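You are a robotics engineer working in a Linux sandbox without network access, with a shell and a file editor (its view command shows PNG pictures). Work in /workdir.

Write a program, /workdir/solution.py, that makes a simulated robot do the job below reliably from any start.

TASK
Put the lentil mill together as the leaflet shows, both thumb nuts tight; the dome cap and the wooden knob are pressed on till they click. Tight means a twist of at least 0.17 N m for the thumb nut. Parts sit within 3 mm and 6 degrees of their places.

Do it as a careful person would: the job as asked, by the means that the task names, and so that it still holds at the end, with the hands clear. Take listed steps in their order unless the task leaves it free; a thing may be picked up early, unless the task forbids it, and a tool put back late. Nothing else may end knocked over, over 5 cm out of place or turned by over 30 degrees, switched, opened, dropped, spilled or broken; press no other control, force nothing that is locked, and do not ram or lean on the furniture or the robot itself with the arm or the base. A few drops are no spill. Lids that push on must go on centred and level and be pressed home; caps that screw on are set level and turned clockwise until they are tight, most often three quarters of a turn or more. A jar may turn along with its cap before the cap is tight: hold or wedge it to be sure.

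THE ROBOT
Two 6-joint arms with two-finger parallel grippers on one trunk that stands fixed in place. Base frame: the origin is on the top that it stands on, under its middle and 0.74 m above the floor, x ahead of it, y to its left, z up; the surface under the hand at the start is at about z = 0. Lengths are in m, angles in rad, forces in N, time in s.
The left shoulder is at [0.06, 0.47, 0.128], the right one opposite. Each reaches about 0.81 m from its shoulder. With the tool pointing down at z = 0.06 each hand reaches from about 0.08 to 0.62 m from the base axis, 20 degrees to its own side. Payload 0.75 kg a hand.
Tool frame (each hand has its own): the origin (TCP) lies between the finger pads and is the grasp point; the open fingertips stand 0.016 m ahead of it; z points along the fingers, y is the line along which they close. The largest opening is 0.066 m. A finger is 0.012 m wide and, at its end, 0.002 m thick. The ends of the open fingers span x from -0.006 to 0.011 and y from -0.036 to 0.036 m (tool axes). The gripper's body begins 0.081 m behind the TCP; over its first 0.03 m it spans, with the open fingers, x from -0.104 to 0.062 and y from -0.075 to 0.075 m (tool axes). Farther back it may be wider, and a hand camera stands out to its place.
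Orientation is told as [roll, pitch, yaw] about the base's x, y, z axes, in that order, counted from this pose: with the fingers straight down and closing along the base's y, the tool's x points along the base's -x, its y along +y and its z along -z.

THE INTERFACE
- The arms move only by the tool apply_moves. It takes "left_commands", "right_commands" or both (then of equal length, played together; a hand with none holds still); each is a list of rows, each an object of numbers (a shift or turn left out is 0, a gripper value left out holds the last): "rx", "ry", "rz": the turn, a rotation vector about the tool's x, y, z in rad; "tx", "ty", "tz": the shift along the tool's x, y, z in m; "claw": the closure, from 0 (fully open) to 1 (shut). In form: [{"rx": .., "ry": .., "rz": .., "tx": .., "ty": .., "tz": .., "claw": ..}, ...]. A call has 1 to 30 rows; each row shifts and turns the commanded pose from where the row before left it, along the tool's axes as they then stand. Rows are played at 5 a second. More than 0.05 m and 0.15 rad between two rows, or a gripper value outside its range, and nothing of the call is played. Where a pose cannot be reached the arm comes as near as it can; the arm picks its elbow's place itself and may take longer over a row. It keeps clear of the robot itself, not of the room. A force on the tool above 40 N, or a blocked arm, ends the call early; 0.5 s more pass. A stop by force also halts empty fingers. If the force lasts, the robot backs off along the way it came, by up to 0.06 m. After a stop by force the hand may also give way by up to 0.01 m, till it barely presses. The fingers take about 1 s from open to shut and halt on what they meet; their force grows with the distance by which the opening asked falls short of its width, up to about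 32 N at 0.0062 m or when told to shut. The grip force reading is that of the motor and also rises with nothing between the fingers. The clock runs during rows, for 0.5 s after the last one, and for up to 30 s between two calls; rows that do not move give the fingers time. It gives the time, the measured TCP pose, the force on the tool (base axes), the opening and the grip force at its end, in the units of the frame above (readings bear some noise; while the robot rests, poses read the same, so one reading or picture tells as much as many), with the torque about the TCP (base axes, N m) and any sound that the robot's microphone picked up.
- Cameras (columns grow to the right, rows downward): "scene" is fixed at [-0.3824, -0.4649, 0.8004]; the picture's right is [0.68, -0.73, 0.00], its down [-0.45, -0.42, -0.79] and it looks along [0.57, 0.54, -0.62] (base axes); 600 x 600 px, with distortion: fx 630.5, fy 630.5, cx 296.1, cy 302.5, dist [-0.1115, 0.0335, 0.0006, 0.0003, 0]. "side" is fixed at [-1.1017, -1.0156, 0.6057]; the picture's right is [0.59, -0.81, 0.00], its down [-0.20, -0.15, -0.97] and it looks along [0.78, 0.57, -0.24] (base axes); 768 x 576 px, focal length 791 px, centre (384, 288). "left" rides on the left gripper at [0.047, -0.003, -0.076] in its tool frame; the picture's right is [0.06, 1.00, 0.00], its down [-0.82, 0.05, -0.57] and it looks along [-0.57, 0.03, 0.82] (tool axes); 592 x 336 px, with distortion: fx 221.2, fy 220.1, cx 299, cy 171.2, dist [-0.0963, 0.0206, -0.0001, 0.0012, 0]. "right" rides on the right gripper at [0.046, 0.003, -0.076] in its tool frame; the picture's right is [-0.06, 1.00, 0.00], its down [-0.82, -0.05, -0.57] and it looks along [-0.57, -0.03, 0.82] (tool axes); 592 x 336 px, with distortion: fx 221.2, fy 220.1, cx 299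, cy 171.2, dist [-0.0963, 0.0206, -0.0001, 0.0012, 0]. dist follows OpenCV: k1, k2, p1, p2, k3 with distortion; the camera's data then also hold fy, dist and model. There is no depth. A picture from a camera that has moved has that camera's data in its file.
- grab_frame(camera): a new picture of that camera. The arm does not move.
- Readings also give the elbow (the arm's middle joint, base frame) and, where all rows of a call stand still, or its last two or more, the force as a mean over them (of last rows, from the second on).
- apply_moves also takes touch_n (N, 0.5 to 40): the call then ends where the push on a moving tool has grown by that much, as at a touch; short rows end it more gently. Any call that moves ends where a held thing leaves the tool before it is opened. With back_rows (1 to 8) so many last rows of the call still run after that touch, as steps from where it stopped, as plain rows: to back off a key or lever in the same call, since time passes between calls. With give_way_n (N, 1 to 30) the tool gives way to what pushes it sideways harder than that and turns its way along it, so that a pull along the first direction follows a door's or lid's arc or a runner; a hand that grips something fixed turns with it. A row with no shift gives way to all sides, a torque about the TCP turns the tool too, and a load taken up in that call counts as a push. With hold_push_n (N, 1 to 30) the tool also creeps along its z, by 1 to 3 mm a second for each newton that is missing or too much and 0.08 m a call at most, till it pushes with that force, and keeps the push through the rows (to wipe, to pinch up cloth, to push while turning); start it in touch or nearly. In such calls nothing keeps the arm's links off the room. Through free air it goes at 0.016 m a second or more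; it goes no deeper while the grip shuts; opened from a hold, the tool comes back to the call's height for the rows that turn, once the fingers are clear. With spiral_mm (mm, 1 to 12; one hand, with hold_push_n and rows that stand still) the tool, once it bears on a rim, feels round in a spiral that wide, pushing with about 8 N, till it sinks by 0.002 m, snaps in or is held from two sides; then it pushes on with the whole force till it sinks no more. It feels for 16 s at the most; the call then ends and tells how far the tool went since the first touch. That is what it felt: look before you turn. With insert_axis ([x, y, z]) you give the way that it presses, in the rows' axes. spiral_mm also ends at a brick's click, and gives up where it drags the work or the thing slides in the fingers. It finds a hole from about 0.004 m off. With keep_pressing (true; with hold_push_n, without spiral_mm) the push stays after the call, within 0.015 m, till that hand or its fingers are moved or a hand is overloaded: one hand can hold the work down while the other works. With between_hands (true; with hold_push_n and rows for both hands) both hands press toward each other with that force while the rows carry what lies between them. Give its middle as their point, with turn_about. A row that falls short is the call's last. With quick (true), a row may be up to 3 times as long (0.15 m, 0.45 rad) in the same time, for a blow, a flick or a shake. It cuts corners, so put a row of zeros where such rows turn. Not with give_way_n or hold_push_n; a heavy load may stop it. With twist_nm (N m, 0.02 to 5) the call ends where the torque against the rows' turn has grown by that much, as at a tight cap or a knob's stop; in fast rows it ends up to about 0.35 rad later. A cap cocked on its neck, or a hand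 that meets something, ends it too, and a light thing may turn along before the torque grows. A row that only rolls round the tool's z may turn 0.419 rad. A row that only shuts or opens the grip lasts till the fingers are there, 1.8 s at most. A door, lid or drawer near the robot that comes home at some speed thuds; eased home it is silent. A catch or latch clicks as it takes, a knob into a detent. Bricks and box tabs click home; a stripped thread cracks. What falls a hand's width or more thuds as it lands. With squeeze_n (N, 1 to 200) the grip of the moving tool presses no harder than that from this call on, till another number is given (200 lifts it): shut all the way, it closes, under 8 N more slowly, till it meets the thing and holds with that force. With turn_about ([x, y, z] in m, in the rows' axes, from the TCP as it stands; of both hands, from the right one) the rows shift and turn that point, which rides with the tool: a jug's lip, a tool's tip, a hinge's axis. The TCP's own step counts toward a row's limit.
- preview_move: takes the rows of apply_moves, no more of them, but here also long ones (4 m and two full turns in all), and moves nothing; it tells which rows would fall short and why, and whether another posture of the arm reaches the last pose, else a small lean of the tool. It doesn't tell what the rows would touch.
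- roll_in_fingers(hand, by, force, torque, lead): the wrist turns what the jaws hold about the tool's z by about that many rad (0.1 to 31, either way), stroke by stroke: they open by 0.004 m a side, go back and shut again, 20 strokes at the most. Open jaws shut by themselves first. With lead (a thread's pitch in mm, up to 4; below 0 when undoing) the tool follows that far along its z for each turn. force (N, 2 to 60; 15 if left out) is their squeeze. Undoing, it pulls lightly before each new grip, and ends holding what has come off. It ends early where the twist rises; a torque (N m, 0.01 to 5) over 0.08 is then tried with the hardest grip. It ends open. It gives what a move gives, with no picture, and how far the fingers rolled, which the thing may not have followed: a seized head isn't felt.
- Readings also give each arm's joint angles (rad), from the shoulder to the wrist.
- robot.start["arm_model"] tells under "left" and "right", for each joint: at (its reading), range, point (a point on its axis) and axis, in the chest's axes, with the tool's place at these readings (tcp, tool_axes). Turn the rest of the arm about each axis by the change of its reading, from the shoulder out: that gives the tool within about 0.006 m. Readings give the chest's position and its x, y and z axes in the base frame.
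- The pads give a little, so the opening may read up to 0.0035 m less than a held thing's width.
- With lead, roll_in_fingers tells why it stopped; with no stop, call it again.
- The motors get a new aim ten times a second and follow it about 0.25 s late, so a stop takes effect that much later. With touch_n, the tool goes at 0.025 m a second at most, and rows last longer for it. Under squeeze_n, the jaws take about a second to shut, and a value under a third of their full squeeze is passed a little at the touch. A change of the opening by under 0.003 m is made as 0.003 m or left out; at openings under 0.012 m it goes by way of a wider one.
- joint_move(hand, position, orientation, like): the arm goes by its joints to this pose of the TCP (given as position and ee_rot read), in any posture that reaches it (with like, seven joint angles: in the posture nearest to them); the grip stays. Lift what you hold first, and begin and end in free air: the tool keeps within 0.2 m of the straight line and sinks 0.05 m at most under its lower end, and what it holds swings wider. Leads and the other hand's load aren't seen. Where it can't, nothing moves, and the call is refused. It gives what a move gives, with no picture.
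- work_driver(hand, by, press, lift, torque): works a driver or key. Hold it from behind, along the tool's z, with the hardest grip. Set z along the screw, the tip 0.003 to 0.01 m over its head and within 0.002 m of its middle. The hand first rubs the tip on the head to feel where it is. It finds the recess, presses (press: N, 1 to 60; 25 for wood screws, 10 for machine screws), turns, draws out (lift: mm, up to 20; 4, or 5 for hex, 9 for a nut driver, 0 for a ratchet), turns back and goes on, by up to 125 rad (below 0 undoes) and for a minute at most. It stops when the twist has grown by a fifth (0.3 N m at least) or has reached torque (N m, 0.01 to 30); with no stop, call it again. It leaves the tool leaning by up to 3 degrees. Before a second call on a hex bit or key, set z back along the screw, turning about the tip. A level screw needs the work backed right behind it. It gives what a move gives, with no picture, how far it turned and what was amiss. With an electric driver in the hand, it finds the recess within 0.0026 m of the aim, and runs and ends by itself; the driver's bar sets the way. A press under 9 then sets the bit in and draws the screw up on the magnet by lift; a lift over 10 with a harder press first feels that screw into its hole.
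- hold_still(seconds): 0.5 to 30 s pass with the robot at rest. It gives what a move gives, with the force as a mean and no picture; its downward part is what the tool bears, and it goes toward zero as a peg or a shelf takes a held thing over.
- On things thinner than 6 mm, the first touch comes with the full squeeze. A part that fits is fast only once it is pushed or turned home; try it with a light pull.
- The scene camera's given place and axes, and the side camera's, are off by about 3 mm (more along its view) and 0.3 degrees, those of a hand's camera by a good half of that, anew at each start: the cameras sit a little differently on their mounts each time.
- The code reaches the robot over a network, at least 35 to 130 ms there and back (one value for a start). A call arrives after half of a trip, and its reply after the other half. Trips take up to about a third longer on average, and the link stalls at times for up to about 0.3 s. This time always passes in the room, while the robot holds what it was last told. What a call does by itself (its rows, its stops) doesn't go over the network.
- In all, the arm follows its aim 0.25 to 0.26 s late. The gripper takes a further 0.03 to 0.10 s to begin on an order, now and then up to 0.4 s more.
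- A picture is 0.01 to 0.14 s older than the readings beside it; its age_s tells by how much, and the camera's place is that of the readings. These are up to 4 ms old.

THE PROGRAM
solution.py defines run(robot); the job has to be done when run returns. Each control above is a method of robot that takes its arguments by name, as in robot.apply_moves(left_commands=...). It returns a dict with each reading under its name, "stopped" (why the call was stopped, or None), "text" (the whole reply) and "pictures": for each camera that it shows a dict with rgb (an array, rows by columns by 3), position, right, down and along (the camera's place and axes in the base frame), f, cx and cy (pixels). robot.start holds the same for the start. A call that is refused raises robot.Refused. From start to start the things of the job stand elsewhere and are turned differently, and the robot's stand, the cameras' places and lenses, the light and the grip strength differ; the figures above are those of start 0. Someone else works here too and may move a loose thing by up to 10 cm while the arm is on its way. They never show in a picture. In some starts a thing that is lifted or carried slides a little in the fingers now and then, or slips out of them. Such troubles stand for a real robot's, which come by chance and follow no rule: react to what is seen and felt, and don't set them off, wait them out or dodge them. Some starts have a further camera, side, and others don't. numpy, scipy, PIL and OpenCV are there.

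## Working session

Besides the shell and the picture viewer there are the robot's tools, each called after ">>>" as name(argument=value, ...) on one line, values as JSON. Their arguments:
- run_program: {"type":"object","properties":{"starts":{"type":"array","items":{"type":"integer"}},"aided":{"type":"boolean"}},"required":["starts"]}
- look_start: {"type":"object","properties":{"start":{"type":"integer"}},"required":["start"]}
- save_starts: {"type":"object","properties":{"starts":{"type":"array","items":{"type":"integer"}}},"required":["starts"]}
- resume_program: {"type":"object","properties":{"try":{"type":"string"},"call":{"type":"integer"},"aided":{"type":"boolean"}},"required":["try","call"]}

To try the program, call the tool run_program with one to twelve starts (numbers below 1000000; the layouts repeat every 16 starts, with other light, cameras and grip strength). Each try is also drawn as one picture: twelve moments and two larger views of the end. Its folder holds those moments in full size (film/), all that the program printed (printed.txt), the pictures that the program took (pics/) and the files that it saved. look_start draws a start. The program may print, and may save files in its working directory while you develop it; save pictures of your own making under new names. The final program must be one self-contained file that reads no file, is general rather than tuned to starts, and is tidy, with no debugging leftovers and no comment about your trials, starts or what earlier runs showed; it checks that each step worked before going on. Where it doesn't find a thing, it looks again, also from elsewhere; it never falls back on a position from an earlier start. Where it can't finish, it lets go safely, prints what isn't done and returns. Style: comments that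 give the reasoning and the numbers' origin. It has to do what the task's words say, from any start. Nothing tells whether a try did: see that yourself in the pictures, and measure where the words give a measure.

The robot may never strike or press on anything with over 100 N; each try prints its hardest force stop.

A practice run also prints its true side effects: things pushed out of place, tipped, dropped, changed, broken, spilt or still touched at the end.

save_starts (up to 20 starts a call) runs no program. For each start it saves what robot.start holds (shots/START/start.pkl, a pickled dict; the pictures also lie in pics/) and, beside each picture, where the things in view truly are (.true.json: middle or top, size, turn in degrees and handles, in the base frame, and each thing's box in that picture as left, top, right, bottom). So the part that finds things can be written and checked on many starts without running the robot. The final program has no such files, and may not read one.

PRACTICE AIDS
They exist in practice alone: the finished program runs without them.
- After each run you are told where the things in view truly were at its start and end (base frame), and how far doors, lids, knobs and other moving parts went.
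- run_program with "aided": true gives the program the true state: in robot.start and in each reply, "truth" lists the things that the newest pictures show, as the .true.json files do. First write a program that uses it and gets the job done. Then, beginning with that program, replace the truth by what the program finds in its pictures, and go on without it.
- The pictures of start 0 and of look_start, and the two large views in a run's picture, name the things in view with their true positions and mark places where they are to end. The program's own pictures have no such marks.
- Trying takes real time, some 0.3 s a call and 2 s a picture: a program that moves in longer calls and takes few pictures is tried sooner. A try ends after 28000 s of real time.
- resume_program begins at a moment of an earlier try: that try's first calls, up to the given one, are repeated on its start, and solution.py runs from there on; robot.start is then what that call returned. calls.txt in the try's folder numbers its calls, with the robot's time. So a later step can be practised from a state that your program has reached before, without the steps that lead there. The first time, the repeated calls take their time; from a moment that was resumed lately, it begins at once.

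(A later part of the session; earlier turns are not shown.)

>>> run_program(starts=[56,57,58,59,60,61,62,63,64,66,67,68], aided=true)

```text
start 56: the program ran to its end; ended at 1142 s after 679 calls; force stops 0; side effects: none; picture: runs/027_start56/film.png
truly, at the start (base frame, m): flour drawer middle [0.158, 0.227, 0.019], turned -49.0 degrees; spindle middle [0.307, -0.009, 0.059], turned -108.0 degrees; cone burr middle [0.454, 0.055, 0.01], turned -156.0 degrees; ring burr middle [0.449, 0.17, 0.01], turned 155.0 degrees; hopper middle [0.231, 0.397, 0.018], turned -133.0 degrees; spacer collar middle [0.412, -0.138, 0.005], turned -126.0 degrees; mill crank middle [0.207, -0.014, 0.013], turned -5.0 degrees; thumb nut middle [0.37, 0.372, 0.008], turned -115.0 degrees; thumb nut middle [0.478, 0.26, 0.008], turned -65.0 degrees; dome cap middle [0.206, -0.118, 0.007], turned -128.0 degrees; wooden knob middle [0.181, 0.122, 0.015], turned -169.0 degrees; mung bean box middle [0.308, -0.391, 0.02], turned -88.0 degrees; red pepper tin middle [0.232, -0.391, 0.02], turned -90.0 degrees; brown carton left bottom flap middle [0.258, -0.545, 0.011], turned to 0.0 degrees (shut 90.0, open 0.0); wheat box middle [0.382, -0.391, 0.02], turned -92.0 degrees; brown carton left wall middle [0.35, -0.545, 0.011], turned to 2.0 degrees (shut 90.0, open 0.0)
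truly, at the end (base frame, m): flour drawer middle [0.326, 0.17, 0.027], turned -90.0 degrees; spindle middle [0.345, 0.17, 0.098], turned 1.0 degrees; cone burr middle [0.345, 0.17, 0.076], turned -178.0 degrees; ring burr middle [0.345, 0.17, 0.076], turned 90.0 degrees; hopper middle [0.345, 0.169, 0.104], turned -90.0 degrees; spacer collar middle [0.345, 0.169, 0.127], turned -34.0 degrees; mill crank middle [0.345, 0.138, 0.143], turned -89.0 degrees; thumb nut middle [0.345, 0.24, 0.098], turned 158.0 degrees; thumb nut middle [0.345, 0.1, 0.098], turned -138.0 degrees; dome cap middle [0.344, 0.169, 0.151], turned -53.0 degrees; wooden knob middle [0.346, 0.105, 0.155], turned 155.0 degrees; wheat box middle [0.382, -0.391, 0.02], turned -92.0 degrees; mung bean box middle [0.308, -0.391, 0.02], turned -88.0 degrees; cress seed box middle [0.456, -0.391, 0.02], turned -94.0 degrees; brown carton left wall middle [0.35, -0.545, 0.011], turned to 2.0 degrees (shut 90.0, open 0.0); brown carton left top flap middle [0.442, -0.545, 0.011], turned to 0.0 degrees (shut 90.0, open 0.0)
truly, parts that move: brown carton left bottom flap turns from 90 (shut) to 0 (open) degrees: 0 at the start, 0 to 0 on the way, 0 at the end; brown carton left wall turns from 90 (shut) to 0 (open) degrees: 2 at the start, 2 to 2 on the way, 2 at the end; brown carton left top flap turns from 90 (shut) to 0 (open) degrees: 0 at the start, 0 to 0 on the way, 0 at the end
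The mill is put together.

start 57: the program ran to its end; ended at 1265 s after 668 calls; force stops 0; side effects: none; picture: runs/027_start57/film.png
truly, at the start (base frame, m): flour drawer middle [0.202, 0.224, 0.019], turned 104.0 degrees; spindle middle [0.404, -0.074, 0.059], turned -89.0 degrees; cone burr middle [0.23, 0.103, 0.01], turned 110.0 degrees; ring burr middle [0.304, -0.121, 0.01], turned 14.0 degrees; hopper middle [0.302, 0.425, 0.018], turned 176.0 degrees; spacer collar middle [0.401, -0.219, 0.005], turned -65.0 degrees; mill crank middle [0.403, -0.141, 0.013], turned -23.0 degrees; thumb nut middle [0.379, 0.242, 0.008], turned 34.0 degrees; thumb nut middle [0.207, 0.021, 0.008], turned 124.0 degrees; dome cap middle [0.233, -0.243, 0.007], turned 128.0 degrees; wooden knob middle [0.221, -0.062, 0.015], turned 76.0 degrees; spindle block middle [0.404, -0.074, 0.009], turned -89.0 degrees; mill leaflet middle [0.568, -0.019, 0.133], turned -92.0 degrees; red tape gun middle [0.364, -0.365, 0.029], turned 0.0 degrees
truly, at the end (base frame, m): flour drawer middle [0.326, 0.07, 0.027], turned -90.0 degrees; spindle middle [0.345, 0.07, 0.098], turned -89.0 degrees; cone burr middle [0.345, 0.07, 0.076], turned 90.0 degrees; ring burr middle [0.346, 0.07, 0.076], turned 90.0 degrees; hopper middle [0.345, 0.071, 0.104], turned -90.0 degrees; spacer collar middle [0.345, 0.07, 0.127], turned 176.0 degrees; mill crank middle [0.346, 0.039, 0.143], turned -89.0 degrees; thumb nut middle [0.345, 0.14, 0.098], turned -54.0 degrees; thumb nut middle [0.345, 0.0, 0.098], turned 50.0 degrees; dome cap middle [0.345, 0.071, 0.151], turned -66.0 degrees; wooden knob middle [0.347, 0.006, 0.155], turned 175.0 degrees; wheat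 box middle [0.382, -0.491, 0.02], turned -92.0 degrees; red tape gun middle [0.364, -0.365, 0.029], turned 0.0 degrees; mung bean box middle [0.308, -0.491, 0.02], turned -88.0 degrees; cress seed box middle [0.456, -0.491, 0.02], turned -94.0 degrees; red pepper tin middle [0.232, -0.491, 0.02], turned -90.0 degrees
The mill is put together.

start 58: the program ran to its end; ended at 1293 s after 664 calls; force stops 0; side effects: none; picture: runs/027_start58/film.png
truly, at the start (base frame, m): flour drawer middle [0.168, 0.179, 0.019], turned -7.0 degrees; spindle middle [0.386, -0.072, 0.059], turned -89.0 degrees; cone burr middle [0.389, -0.145, 0.01], turned -136.0 degrees; ring burr middle [0.132, -0.056, 0.01], turned 162.0 degrees; hopper middle [0.327, 0.391, 0.018], turned -39.0 degrees; spacer collar middle [0.376, 0.25, 0.005], turned -157.0 degrees; mill crank middle [0.189, -0.161, 0.013], turned 137.0 degrees; thumb nut middle [0.272, -0.114, 0.008], turned -144.0 degrees; thumb nut middle [0.261, 0.036, 0.008], turned 21.0 degrees; dome cap middle [0.219, 0.045, 0.007], turned 161.0 degrees; wooden knob middle [0.27, -0.025, 0.015], turned 165.0 degrees; spindle block middle [0.386, -0.072, 0.009], turned -89.0 degrees; red tape gun middle [0.364, -0.365, 0.029], turned 0.0 degrees; mill leaflet middle [0.616, 0.153, 0.133], turned -90.0 degrees
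truly, at the end (base frame, m): flour drawer middle [0.325, 0.07, 0.027], turned -91.0 degrees; spindle middle [0.345, 0.07, 0.098], turned -89.0 degrees; cone burr middle [0.345, 0.07, 0.076], turned -179.0 degrees; ring burr middle [0.346, 0.07, 0.076], turned -90.0 degrees; hopper middle [0.344, 0.069, 0.104], turned -90.0 degrees; spacer collar middle [0.345, 0.069, 0.127], turned 142.0 degrees; mill crank middle [0.346, 0.038, 0.143], turned -89.0 degrees; thumb nut middle [0.345, 0.14, 0.098], turned 27.0 degrees; thumb nut middle [0.345, 0.0, 0.098], turned -110.0 degrees; dome cap middle [0.345, 0.069, 0.151], turned 131.0 degrees; wooden knob middle [0.347, 0.004, 0.155], turned -1.0 degrees; wheat box middle [0.382, -0.491, 0.02], turned -92.0 degrees; red tape gun middle [0.364, -0.365, 0.029], turned 0.0 degrees; mung bean box middle [0.308, -0.491, 0.02], turned -88.0 degrees; cress seed box middle [0.456, -0.491, 0.02], turned -94.0 degrees; red pepper tin middle [0.232, -0.491, 0.02], turned -90.0 degrees
truly, parts that move: brown carton left wall turns from 90 (shut) to 0 (open) degrees: 2 at the start, 2 to 2 on the way, 2 at the end
Mishap with the mill crank: stopped in row 6 (right hand): the held thing left the tool
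The mill is put together.

start 59: the program ran to its end; ended at 1294 s after 709 calls; force stops 1, the hardest at 54 N; side effects: none; picture: runs/027_start59/film.png
truly, at the start (base frame, m): flour drawer middle [0.411, 0.22, 0.019], turned -30.0 degrees; spindle middle [0.349, -0.132, 0.059], turned -79.0 degrees; cone burr middle [0.199, -0.013, 0.01], turned -105.0 degrees; ring burr middle [0.167, -0.123, 0.01], turned 51.0 degrees; hopper middle [0.401, 0.39, 0.018], turned 121.0 degrees; spacer collar middle [0.251, 0.03, 0.005], turned 78.0 degrees; mill crank middle [0.276, -0.261, 0.013], turned 7.0 degrees; thumb nut middle [0.269, -0.086, 0.008], turned -122.0 degrees; thumb nut middle [0.227, 0.151, 0.008], turned 166.0 degrees; dome cap middle [0.396, -0.242, 0.007], turned 4.0 degrees; wooden knob middle [0.419, -0.173, 0.015], turned 150.0 degrees; spindle block middle [0.349, -0.132, 0.009], turned -79.0 degrees; mill leaflet middle [0.585, 0.06, 0.133], turned -92.0 degrees; red tape gun middle [0.364, -0.365, 0.029], turned 0.0 degrees
truly, at the end (base frame, m): flour drawer middle [0.325, 0.069, 0.027], turned -90.0 degrees; spindle middle [0.345, 0.069, 0.098], turned -88.0 degrees; cone burr middle [0.345, 0.069, 0.076], turned 2.0 degrees; ring burr middle [0.345, 0.07, 0.076], turned 90.0 degrees; hopper middle [0.345, 0.069, 0.104], turned 90.0 degrees; spacer collar middle [0.345, 0.069, 0.128], turned -176.0 degrees; mill crank middle [0.347, 0.037, 0.143], turned -88.0 degrees; thumb nut middle [0.345, 0.0, 0.098], turned -116.0 degrees; thumb nut middle [0.345, 0.14, 0.098], turned 75.0 degrees; dome cap middle [0.346, 0.068, 0.152], turned -157.0 degrees; wooden knob middle [0.348, 0.003, 0.154], turned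 -163.0 degrees; wheat box middle [0.382, -0.491, 0.02], turned -92.0 degrees; red tape gun middle [0.364, -0.365, 0.029], turned 0.0 degrees; mung bean box middle [0.308, -0.491, 0.02], turned -88.0 degrees; cress seed box middle [0.456, -0.491, 0.02], turned -94.0 degrees; red pepper tin middle [0.232, -0.491, 0.02], turned -90.0 degrees
truly, parts that move: brown carton left wall turns from 90 (shut) to 0 (open) degrees: 2 at the start, 2 to 2 on the way, 2 at the end
Mishap with the flour drawer: stopped in row 1 (left hand): the force on the tool passed its limit at 54 N (the readings are from after the stop)
Mishap with the mill crank: the mill crank does not go all the way down
The mill is put together.

start 60: the program ran to its end; ended at 1280 s after 678 calls; force stops 0; side effects: none; picture: runs/027_start60/film.png
truly, at the start (base frame, m): flour drawer middle [0.154, 0.159, 0.019], turned -102.0 degrees; spindle middle [0.367, -0.077, 0.059], turned -89.0 degrees; cone burr middle [0.462, -0.251, 0.01], turned -24.0 degrees; ring burr middle [0.352, -0.155, 0.01], turned 4.0 degrees; hopper middle [0.237, 0.38, 0.018], turned 124.0 degrees; spacer collar middle [0.45, -0.159, 0.005], turned 113.0 degrees; mill crank middle [0.262, -0.094, 0.013], turned -52.0 degrees; thumb nut middle [0.235, 0.02, 0.008], turned -88.0 degrees; thumb nut middle [0.471, 0.38, 0.008], turned 80.0 degrees; dome cap middle [0.095, 0.003, 0.007], turned -28.0 degrees; wooden knob middle [0.082, -0.143, 0.015], turned 160.0 degrees; spindle block middle [0.367, -0.077, 0.009], turned -89.0 degrees; mill leaflet middle [0.594, 0.085, 0.133], turned -94.0 degrees; red tape gun middle [0.364, -0.365, 0.029], turned 0.0 degrees
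truly, at the end (base frame, m): flour drawer middle [0.319, 0.069, 0.027], turned -90.0 degrees; cone burr middle [0.345, 0.07, 0.076], turned -89.0 degrees; ring burr middle [0.346, 0.07, 0.076], turned 90.0 degrees; hopper middle [0.344, 0.069, 0.104], turned -90.0 degrees; spacer collar middle [0.345, 0.069, 0.127], turned -40.0 degrees; mill crank middle [0.346, 0.038, 0.143], turned -89.0 degrees; thumb nut middle [0.345, 0.0, 0.098], turned -129.0 degrees; thumb nut middle [0.345, 0.14, 0.098], turned -2.0 degrees; dome cap middle [0.345, 0.069, 0.151], turned 46.0 degrees; wooden knob middle [0.347, 0.004, 0.155], turned 97.0 degrees; wheat box middle [0.382, -0.491, 0.02], turned -92.0 degrees; red tape gun middle [0.364, -0.365, 0.029], turned 0.0 degrees; mung bean box middle [0.308, -0.491, 0.02], turned -88.0 degrees; cress seed box middle [0.456, -0.491, 0.02], turned -94.0 degrees; red pepper tin middle [0.232, -0.491, 0.02], turned -90.0 degrees; brown carton left wall middle [0.35, -0.645, 0.011], turned to 2.0 degrees (shut 90.0, open 0.0)
truly, parts that move: brown carton left wall turns from 90 (shut) to 0 (open) degrees: 2 at the start, 2 to 2 on the way, 2 at the end
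Mishap with the cone burr: the cone burr is not where it was
The mill is put together.

start 61: the program ran to its end; ended at 1420 s after 740 calls; force stops 0; side effects: none; picture: runs/027_start61/film.png
truly, at the start (base frame, m): flour drawer middle [0.207, 0.171, 0.019], turned -62.0 degrees; spindle middle [0.463, -0.079, 0.059], turned -57.0 degrees; cone burr middle [0.416, -0.168, 0.01], turned -68.0 degrees; ring burr middle [0.234, 0.005, 0.01], turned 119.0 degrees; hopper middle [0.265, 0.299, 0.018], turned 9.0 degrees; spacer collar middle [0.155, -0.102, 0.005], turned -14.0 degrees; mill crank middle [0.337, -0.099, 0.013], turned 123.0 degrees; thumb nut middle [0.461, 0.373, 0.008], turned -56.0 degrees; thumb nut middle [0.49, 0.043, 0.008], turned 156.0 degrees; dome cap middle [0.265, -0.093, 0.007], turned -36.0 degrees; wooden knob middle [0.468, -0.154, 0.015], turned 17.0 degrees; spindle block middle [0.463, -0.079, 0.009], turned -57.0 degrees; red tape gun middle [0.364, -0.365, 0.029], turned 0.0 degrees; mill leaflet middle [0.625, 0.099, 0.133], turned -88.0 degrees; mung bean box middle [0.308, -0.491, 0.02], turned -88.0 degrees; wheat box middle [0.382, -0.491, 0.02], turned -92.0 degrees
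truly, at the end (base frame, m): flour drawer middle [0.325, 0.07, 0.027], turned -91.0 degrees; spindle middle [0.345, 0.07, 0.098], turned -89.0 degrees; cone burr middle [0.345, 0.07, 0.076], turned -89.0 degrees; ring burr middle [0.346, 0.07, 0.076], turned -90.0 degrees; hopper middle [0.344, 0.07, 0.104], turned 90.0 degrees; spacer collar middle [0.345, 0.07, 0.127], turned 121.0 degrees; mill crank middle [0.345, 0.038, 0.143], turned -89.0 degrees; thumb nut middle [0.345, 0.0, 0.098], turned -174.0 degrees; thumb nut middle [0.345, 0.14, 0.098], turned -128.0 degrees; dome cap middle [0.345, 0.07, 0.151], turned 17.0 degrees; wooden knob middle [0.346, 0.005, 0.155], turned -106.0 degrees; wheat box middle [0.382, -0.491, 0.02], turned -92.0 degrees; mung bean box middle [0.308, -0.491, 0.02], turned -88.0 degrees; red tape gun middle [0.364, -0.365, 0.029], turned 0.0 degrees; cress seed box middle [0.456, -0.491, 0.02], turned -94.0 degrees; brown carton left wall middle [0.35, -0.645, 0.011], turned to 2.0 degrees (shut 90.0, open 0.0)
truly, parts that move: brown carton left wall turns from 90 (shut) to 0 (open) degrees: 2 at the start, 2 to 2 on the way, 2 at the end; brown carton left top flap turns from 90 (shut) to 0 (open) degrees: 0 at the start, 0 to 0 on the way, 0 at the end; brown carton left bottom flap turns from 90 (shut) to 0 (open) degrees: 0 at the start, 0 to 0 on the way, 0 at the end
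Mishap with the wooden knob: the crank is not where the knob belongs
Mishap with the wooden knob: the crank is not where the knob belongs
The mill is put together.

start 62: the program ran to its end; ended at 1148 s after 618 calls; force stops 0; side effects: none; picture: runs/027_start62/film.png
truly, at the start (base frame, m): flour drawer middle [0.203, 0.27, 0.019], turned -90.0 degrees; spindle middle [0.463, -0.051, 0.059], turned -117.0 degrees; cone burr middle [0.223, -0.061, 0.01], turned 110.0 degrees; ring burr middle [0.2, 0.075, 0.01], turned -94.0 degrees; hopper middle [0.235, 0.433, 0.018], turned 85.0 degrees; spacer collar middle [0.228, 0.169, 0.005], turned 51.0 degrees; mill crank middle [0.526, -0.17, 0.013], turned -148.0 degrees; thumb nut middle [0.331, 0.279, 0.008], turned 68.0 degrees; thumb nut middle [0.417, 0.387, 0.008], turned 79.0 degrees; dome cap middle [0.196, -0.163, 0.007], turned -5.0 degrees; wooden knob middle [0.272, -0.215, 0.015], turned -91.0 degrees; spindle block middle [0.463, -0.051, 0.009], turned -117.0 degrees; red tape gun middle [0.364, -0.315, 0.029], turned 0.0 degrees; mill leaflet middle [0.621, 0.153, 0.133], turned -87.0 degrees
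truly, at the end (base frame, m): flour drawer middle [0.326, 0.12, 0.027], turned -91.0 degrees; spindle middle [0.345, 0.12, 0.098], turned -89.0 degrees; cone burr middle [0.345, 0.12, 0.076], turned 92.0 degrees; ring burr middle [0.345, 0.12, 0.076], turned -90.0 degrees; hopper middle [0.345, 0.12, 0.104], turned 90.0 degrees; spacer collar middle [0.345, 0.12, 0.127], turned -4.0 degrees; mill crank middle [0.346, 0.088, 0.143], turned -89.0 degrees; thumb nut middle [0.345, 0.05, 0.098], turned -71.0 degrees; thumb nut middle [0.345, 0.19, 0.098], turned -10.0 degrees; dome cap middle [0.345, 0.12, 0.151], turned -64.0 degrees; wooden knob middle [0.346, 0.055, 0.155], turned -152.0 degrees; wheat box middle [0.382, -0.441, 0.02], turned -92.0 degrees; mung bean box middle [0.308, -0.441, 0.02], turned -88.0 degrees; cress seed box middle [0.456, -0.441, 0.02], turned -94.0 degrees; red tape gun middle [0.364, -0.315, 0.029], turned 0.0 degrees; red pepper tin middle [0.232, -0.441, 0.02], turned -90.0 degrees
Mishap with the mill crank: the mill crank does not go all the way down
The mill is put together.

start 63: the program ran to its end; ended at 1581 s after 720 calls; force stops 0; side effects: none; picture: runs/027_start63/film.png
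truly, at the start (base frame, m): flour drawer middle [0.21, 0.224, 0.019], turned 2.0 degrees; spindle middle [0.395, -0.07, 0.059], turned -86.0 degrees; cone burr middle [0.375, 0.238, 0.01], turned 65.0 degrees; ring burr middle [0.089, -0.069, 0.01], turned 1.0 degrees; hopper middle [0.273, 0.387, 0.018], turned -97.0 degrees; spacer collar middle [0.167, 0.073, 0.005], turned 146.0 degrees; mill crank middle [0.376, -0.219, 0.013], turned -143.0 degrees; thumb nut middle [0.44, 0.353, 0.008], turned -31.0 degrees; thumb nut middle [0.17, 0.135, 0.008], turned -49.0 degrees; dome cap middle [0.542, -0.194, 0.007], turned 44.0 degrees; wooden knob middle [0.309, -0.148, 0.015], turned -154.0 degrees; spindle block middle [0.395, -0.07, 0.009], turned -86.0 degrees; mill leaflet middle [0.595, 0.098, 0.133], turned -87.0 degrees; red tape gun middle [0.364, -0.365, 0.029], turned 0.0 degrees
truly, at the end (base frame, m): flour drawer middle [0.326, 0.071, 0.027], turned -91.0 degrees; spindle middle [0.345, 0.07, 0.098], turned -91.0 degrees; cone burr middle [0.345, 0.07, 0.076], turned 89.0 degrees; ring burr middle [0.345, 0.07, 0.076], turned 91.0 degrees; hopper middle [0.345, 0.069, 0.104], turned -90.0 degrees; spacer collar middle [0.344, 0.07, 0.127], turned 114.0 degrees; mill crank middle [0.263, 0.067, 0.013], turned -95.0 degrees; thumb nut middle [0.345, 0.14, 0.098], turned -123.0 degrees; thumb nut middle [0.345, 0.0, 0.098], turned 56.0 degrees; dome cap middle [0.542, -0.194, 0.007], turned 44.0 degrees; wooden knob middle [0.309, -0.148, 0.015], turned -154.0 degrees; wheat box middle [0.382, -0.491, 0.02], turned -92.0 degrees; red tape gun middle [0.364, -0.365, 0.029], turned 0.0 degrees; mung bean box middle [0.308, -0.491, 0.02], turned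 -88.0 degrees; cress seed box middle [0.456, -0.491, 0.02], turned -94.0 degrees; brown carton left wall middle [0.35, -0.645, 0.011], turned to 2.0 degrees (shut 90.0, open 0.0)
truly, parts that move: brown carton left wall turns from 90 (shut) to 0 (open) degrees: 2 at the start, 2 to 2 on the way, 2 at the end; brown carton left top flap turns from 90 (shut) to 0 (open) degrees: 0 at the start, 0 to 0 on the way, 0 at the end
Mishap with the thumb nut: the nut is not in the fingers
Mishap with the thumb nut: the thumb nut is not on the mill
Mishap with the mill crank: stopped in row 5 (left hand): the held thing left the tool
Mishap with the mill crank: the fingers did not close on the mill crank
Mishap with the mill crank: the mill crank is not where it was
Mishap with the mill crank: no grip suits the mill crank
Mishap with the mill crank: no grip suits the mill crank
Mishap with the mill crank: no grip suits the mill crank
Mishap with the mill crank: no grip suits the mill crank
Mishap with the mill crank: no grip suits the mill crank
Mishap with the mill crank: no grip suits the mill crank
Mishap with the mill crank: no grip suits the mill crank
Mishap with the mill crank: no grip suits the mill crank
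Mishap with the mill crank: no grip suits the mill crank
Mishap with the mill crank: no grip suits the mill crank
Mishap with the mill crank: no grip suits the mill crank
Mishap with the mill crank: no grip suits the mill crank
Mishap with the mill crank: no grip suits the mill crank
Mishap with the mill crank: no grip suits the mill crank
Mishap with the mill crank: no grip suits the mill crank
Giving up: too many mishaps with the mill crank
Not fitted: mill crank, dome cap, wooden knob

start 64: the program ran to its end; ended at 1216 s after 651 calls; force stops 0; side effects: none; picture: runs/027_start64/film.png
truly, at the start (base frame, m): flour drawer middle [0.232, 0.301, 0.019], turned 39.0 degrees; spindle middle [0.405, -0.025, 0.059], turned -88.0 degrees; cone burr middle [0.136, -0.068, 0.01], turned 87.0 degrees; ring burr middle [0.275, -0.045, 0.01], turned 70.0 degrees; hopper middle [0.475, 0.406, 0.018], turned -176.0 degrees; spacer collar middle [0.122, -0.147, 0.005], turned 171.0 degrees; mill crank middle [0.164, 0.097, 0.013], turned 18.0 degrees; thumb nut middle [0.208, 0.186, 0.008], turned -146.0 degrees; thumb nut middle [0.363, 0.484, 0.008], turned 163.0 degrees; dome cap middle [0.396, -0.205, 0.007], turned -145.0 degrees; wooden knob middle [0.357, -0.094, 0.015], turned -97.0 degrees; mung bean box middle [0.308, -0.441, 0.02], turned -88.0 degrees; red pepper tin middle [0.232, -0.441, 0.02], turned -90.0 degrees; wheat box middle [0.382, -0.441, 0.02], turned -92.0 degrees; brown carton left bottom flap middle [0.258, -0.595, 0.011], turned to 0.0 degrees (shut 90.0, open 0.0); brown carton left wall middle [0.35, -0.595, 0.011], turned to 2.0 degrees (shut 90.0, open 0.0)
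truly, at the end (base frame, m): flour drawer middle [0.324, 0.12, 0.027], turned -90.0 degrees; spindle middle [0.345, 0.12, 0.098], turned -88.0 degrees; cone burr middle [0.345, 0.12, 0.076], turned 2.0 degrees; ring burr middle [0.345, 0.12, 0.076], turned 90.0 degrees; hopper middle [0.345, 0.121, 0.104], turned -90.0 degrees; spacer collar middle [0.345, 0.121, 0.127], turned 154.0 degrees; mill crank middle [0.346, 0.089, 0.143], turned -88.0 degrees; thumb nut middle [0.345, 0.19, 0.098], turned 127.0 degrees; thumb nut middle [0.345, 0.05, 0.098], turned 73.0 degrees; dome cap middle [0.345, 0.12, 0.151], turned 38.0 degrees; wooden knob middle [0.347, 0.055, 0.155], turned 95.0 degrees; wheat box middle [0.382, -0.441, 0.02], turned -92.0 degrees; mung bean box middle [0.308, -0.441, 0.02], turned -88.0 degrees; cress seed box middle [0.456, -0.441, 0.02], turned -94.0 degrees; red tape gun middle [0.364, -0.315, 0.029], turned 0.0 degrees; brown carton left wall middle [0.35, -0.595, 0.011], turned to 2.0 degrees (shut 90.0, open 0.0)
truly, parts that move: brown carton left bottom flap turns from 90 (shut) to 0 (open) degrees: 0 at the start, 0 to 0 on the way, 0 at the end; brown carton left wall turns from 90 (shut) to 0 (open) degrees: 2 at the start, 2 to 2 on the way, 2 at the end
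The mill is put together.

start 66: the program ran to its end; ended at 1199 s after 627 calls; force stops 0; side effects: none; picture: runs/027_start66/film.png
truly, at the start (base frame, m): flour drawer middle [0.192, 0.134, 0.019], turned 3.0 degrees; spindle middle [0.377, -0.127, 0.059], turned -111.0 degrees; cone burr middle [0.268, -0.084, 0.01], turned 51.0 degrees; ring burr middle [0.184, 0.007, 0.01], turned -34.0 degrees; hopper middle [0.254, 0.347, 0.018], turned 147.0 degrees; spacer collar middle [0.429, 0.126, 0.005], turned 83.0 degrees; mill crank middle [0.24, -0.241, 0.013], turned 168.0 degrees; thumb nut middle [0.428, 0.194, 0.008], turned -164.0 degrees; thumb nut middle [0.382, 0.242, 0.008], turned -101.0 degrees; dome cap middle [0.271, -0.13, 0.007], turned -1.0 degrees; wooden knob middle [0.395, -0.25, 0.015], turned 77.0 degrees; spindle block middle [0.377, -0.127, 0.009], turned -111.0 degrees; red tape gun middle [0.364, -0.365, 0.029], turned 0.0 degrees; mill leaflet middle [0.591, 0.018, 0.133], turned -98.0 degrees; mung bean box middle [0.308, -0.491, 0.02], turned -88.0 degrees; wheat box middle [0.382, -0.491, 0.02], turned -92.0 degrees
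truly, at the end (base frame, m): flour drawer middle [0.326, 0.069, 0.027], turned -90.0 degrees; spindle middle [0.345, 0.07, 0.098], turned -92.0 degrees; cone burr middle [0.345, 0.07, 0.076], turned -93.0 degrees; ring burr middle [0.345, 0.07, 0.076], turned 90.0 degrees; hopper middle [0.346, 0.069, 0.104], turned 90.0 degrees; spacer collar middle [0.346, 0.069, 0.127], turned 23.0 degrees; mill crank middle [0.345, 0.038, 0.143], turned -92.0 degrees; thumb nut middle [0.345, 0.14, 0.098], turned 90.0 degrees; thumb nut middle [0.345, 0.0, 0.098], turned 161.0 degrees; dome cap middle [0.346, 0.069, 0.151], turned 28.0 degrees; wooden knob middle [0.343, 0.004, 0.155], turned -112.0 degrees; wheat box middle [0.382, -0.491, 0.02], turned -92.0 degrees; mung bean box middle [0.308, -0.491, 0.02], turned -88.0 degrees; red tape gun middle [0.364, -0.365, 0.029], turned 0.0 degrees; cress seed box middle [0.456, -0.491, 0.02], turned -94.0 degrees; red pepper tin middle [0.232, -0.491, 0.02], turned -90.0 degrees
Mishap with the wooden knob: the crank is not where the knob belongs
The mill is put together.

start 67: the program ran to its end; ended at 1270 s after 675 calls; force stops 0; side effects: none; picture: runs/027_start67/film.png
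truly, at the start (base frame, m): flour drawer middle [0.236, 0.251, 0.019], turned -106.0 degrees; spindle middle [0.288, -0.087, 0.059], turned -88.0 degrees; cone burr middle [0.23, 0.015, 0.01], turned 3.0 degrees; ring burr middle [0.33, -0.258, 0.01], turned 80.0 degrees; hopper middle [0.411, 0.326, 0.018], turned 1.0 degrees; spacer collar middle [0.47, -0.198, 0.005], turned -4.0 degrees; mill crank middle [0.185, 0.074, 0.013], turned 95.0 degrees; thumb nut middle [0.45, 0.204, 0.008], turned 112.0 degrees; thumb nut middle [0.462, 0.132, 0.008], turned -93.0 degrees; dome cap middle [0.392, -0.076, 0.007], turned -164.0 degrees; wooden knob middle [0.239, -0.155, 0.015], turned -104.0 degrees; spindle block middle [0.288, -0.087, 0.009], turned -88.0 degrees; mill leaflet middle [0.61, 0.014, 0.133], turned -90.0 degrees; red tape gun middle [0.364, -0.365, 0.029], turned 0.0 degrees
truly, at the end (base frame, m): flour drawer middle [0.326, 0.07, 0.027], turned -90.0 degrees; spindle middle [0.345, 0.07, 0.098], turned -90.0 degrees; cone burr middle [0.345, 0.07, 0.076], turned -1.0 degrees; ring burr middle [0.346, 0.07, 0.076], turned 90.0 degrees; hopper middle [0.345, 0.069, 0.104], turned 90.0 degrees; spacer collar middle [0.345, 0.07, 0.127], turned -115.0 degrees; mill crank middle [0.346, 0.038, 0.143], turned -90.0 degrees; thumb nut middle [0.345, 0.0, 0.098], turned 28.0 degrees; thumb nut middle [0.345, 0.14, 0.098], turned 179.0 degrees; dome cap middle [0.345, 0.07, 0.151], turned 1.0 degrees; wooden knob middle [0.346, 0.005, 0.155], turned -7.0 degrees; wheat box middle [0.382, -0.491, 0.02], turned -92.0 degrees; red tape gun middle [0.364, -0.365, 0.029], turned 0.0 degrees; mung bean box middle [0.308, -0.491, 0.02], turned -88.0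 degrees; cress seed box middle [0.456, -0.491, 0.02], turned -94.0 degrees; red pepper tin middle [0.232, -0.491, 0.02], turned -90.0 degrees
truly, parts that move: brown carton left bottom flap turns from 90 (shut) to 0 (open) degrees: 0 at the start, 0 to 0 on the way, 0 at the end; brown carton left wall turns from 90 (shut) to 0 (open) degrees: 2 at the start, 2 to 2 on the way, 2 at the end
Mishap with the flour drawer: stopped in row 5 (left hand): the held thing left the tool
Mishap with the cone burr: the cone burr is not where it was
Mishap with the cone burr: stopped in row 5 (left hand): the held thing left the tool
The mill is put together.

start 68: the program ran to its end; ended at 1098 s after 602 calls; force stops 0; side effects: none; picture: runs/027_start68/film.png
truly, at the start (base frame, m): flour drawer middle [0.212, 0.166, 0.019], turned -168.0 degrees; spindle middle [0.436, -0.083, 0.059], turned -107.0 degrees; cone burr middle [0.136, 0.05, 0.01], turned -53.0 degrees; ring burr middle [0.255, -0.099, 0.01], turned -169.0 degrees; hopper middle [0.238, 0.349, 0.018], turned -34.0 degrees; spacer collar middle [0.375, -0.27, 0.005], turned -171.0 degrees; mill crank middle [0.148, -0.16, 0.013], turned 92.0 degrees; thumb nut middle [0.448, 0.194, 0.008], turned 62.0 degrees; thumb nut middle [0.242, 0.062, 0.008], turned 110.0 degrees; dome cap middle [0.449, 0.135, 0.007], turned 3.0 degrees; wooden knob middle [0.318, -0.072, 0.015], turned -24.0 degrees; spindle block middle [0.436, -0.083, 0.009], turned -107.0 degrees; mill leaflet middle [0.584, 0.121, 0.133], turned -89.0 degrees; red tape gun middle [0.364, -0.365, 0.029], turned 0.0 degrees
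truly, at the end (base frame, m): flour drawer middle [0.324, 0.069, 0.027], turned -90.0 degrees; spindle middle [0.345, 0.07, 0.098], turned -88.0 degrees; cone burr middle [0.345, 0.07, 0.076], turned -178.0 degrees; ring burr middle [0.345, 0.07, 0.076], turned -90.0 degrees; hopper middle [0.345, 0.069, 0.104], turned -90.0 degrees; spacer collar middle [0.345, 0.07, 0.127], turned -7.0 degrees; mill crank middle [0.346, 0.037, 0.143], turned -89.0 degrees; thumb nut middle [0.345, 0.0, 0.098], turned -13.0 degrees; thumb nut middle [0.345, 0.14, 0.098], turned 17.0 degrees; dome cap middle [0.345, 0.069, 0.151], turned -55.0 degrees; wooden knob middle [0.347, 0.004, 0.155], turned -6.0 degrees; wheat box middle [0.382, -0.491, 0.02], turned -92.0 degrees; red tape gun middle [0.364, -0.365, 0.029], turned 0.0 degrees; mung bean box middle [0.308, -0.491, 0.02], turned -88.0 degrees; cress seed box middle [0.456, -0.491, 0.02], turned -94.0 degrees; red pepper tin middle [0.232, -0.491, 0.02], turned -90.0 degrees
The mill is put together.
```

```bash
cd /workdir; ls; ls runs | tail -30; wc -l src/*.py; cat build.sh
```

```text
bias.py
big.py
build.sh
dev.py
dev.txt
devlog.py
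droop.py
e0.py
e1.py
e2.py
e3.py
e4.py
e5.py
e6.py
e7.py
e8.py
e9.py
ed.py
embed.py
fake.py
fing1.py
fr1.py
fr2.py
k_fit.py
kin0.py
lib0.py
lib1.py
lib2.py
m_fit.py
m_fit2.py
m_try.py
mill_all.py
mill_xy.py
noise.py
nuts.py
off.py
old
p1.py
p2.py
p3.py
p4.py
p5.py
p6.py
p7.py
p8.py
p9.py
pics
pm.py
q1.py
q2.py
q3.py
q4.py
q5.py
q6.py
q7.py
q8.py
r1.py
rep.py
runs
shots
show.sh
sim.py
sim2.py
solution.py
src
start0
t1.py
t10.py
t11.py
t12.py
t2.py
t3.py
t4.py
t5.py
t6.py
t7.py
t8.py
t9.py
tab.py
tail1.py
tail2.py
tmp
v1.py
vw.py
022_start41
022_start42
022_start65
023_start43
023_start44
023_start45
023_start46
023_start47
023_start48
023_start50
023_start51
023_start52
023_start53
023_start54
023_start55
024_start47
025_start53
026_start53
027_start56
027_start57
027_start58
027_start59
027_start60
027_start61
027_start62
027_start63
027_start64
027_start66
027_start67
027_start68
   264 src/a_geom.py
   224 src/b_models.py
   285 src/c_vision.py
    83 src/d_kin.py
    84 src/e_rig.py
   238 src/f_arm.py
   225 src/g_plan.py
   424 src/h_find.py
   245 src/i_hand.py
   423 src/j_job.py
   202 src/k_steps.py
  2697 total
#!/bin/sh
cat src/[a-y]_*.py devlog.py $1 > solution.py
```

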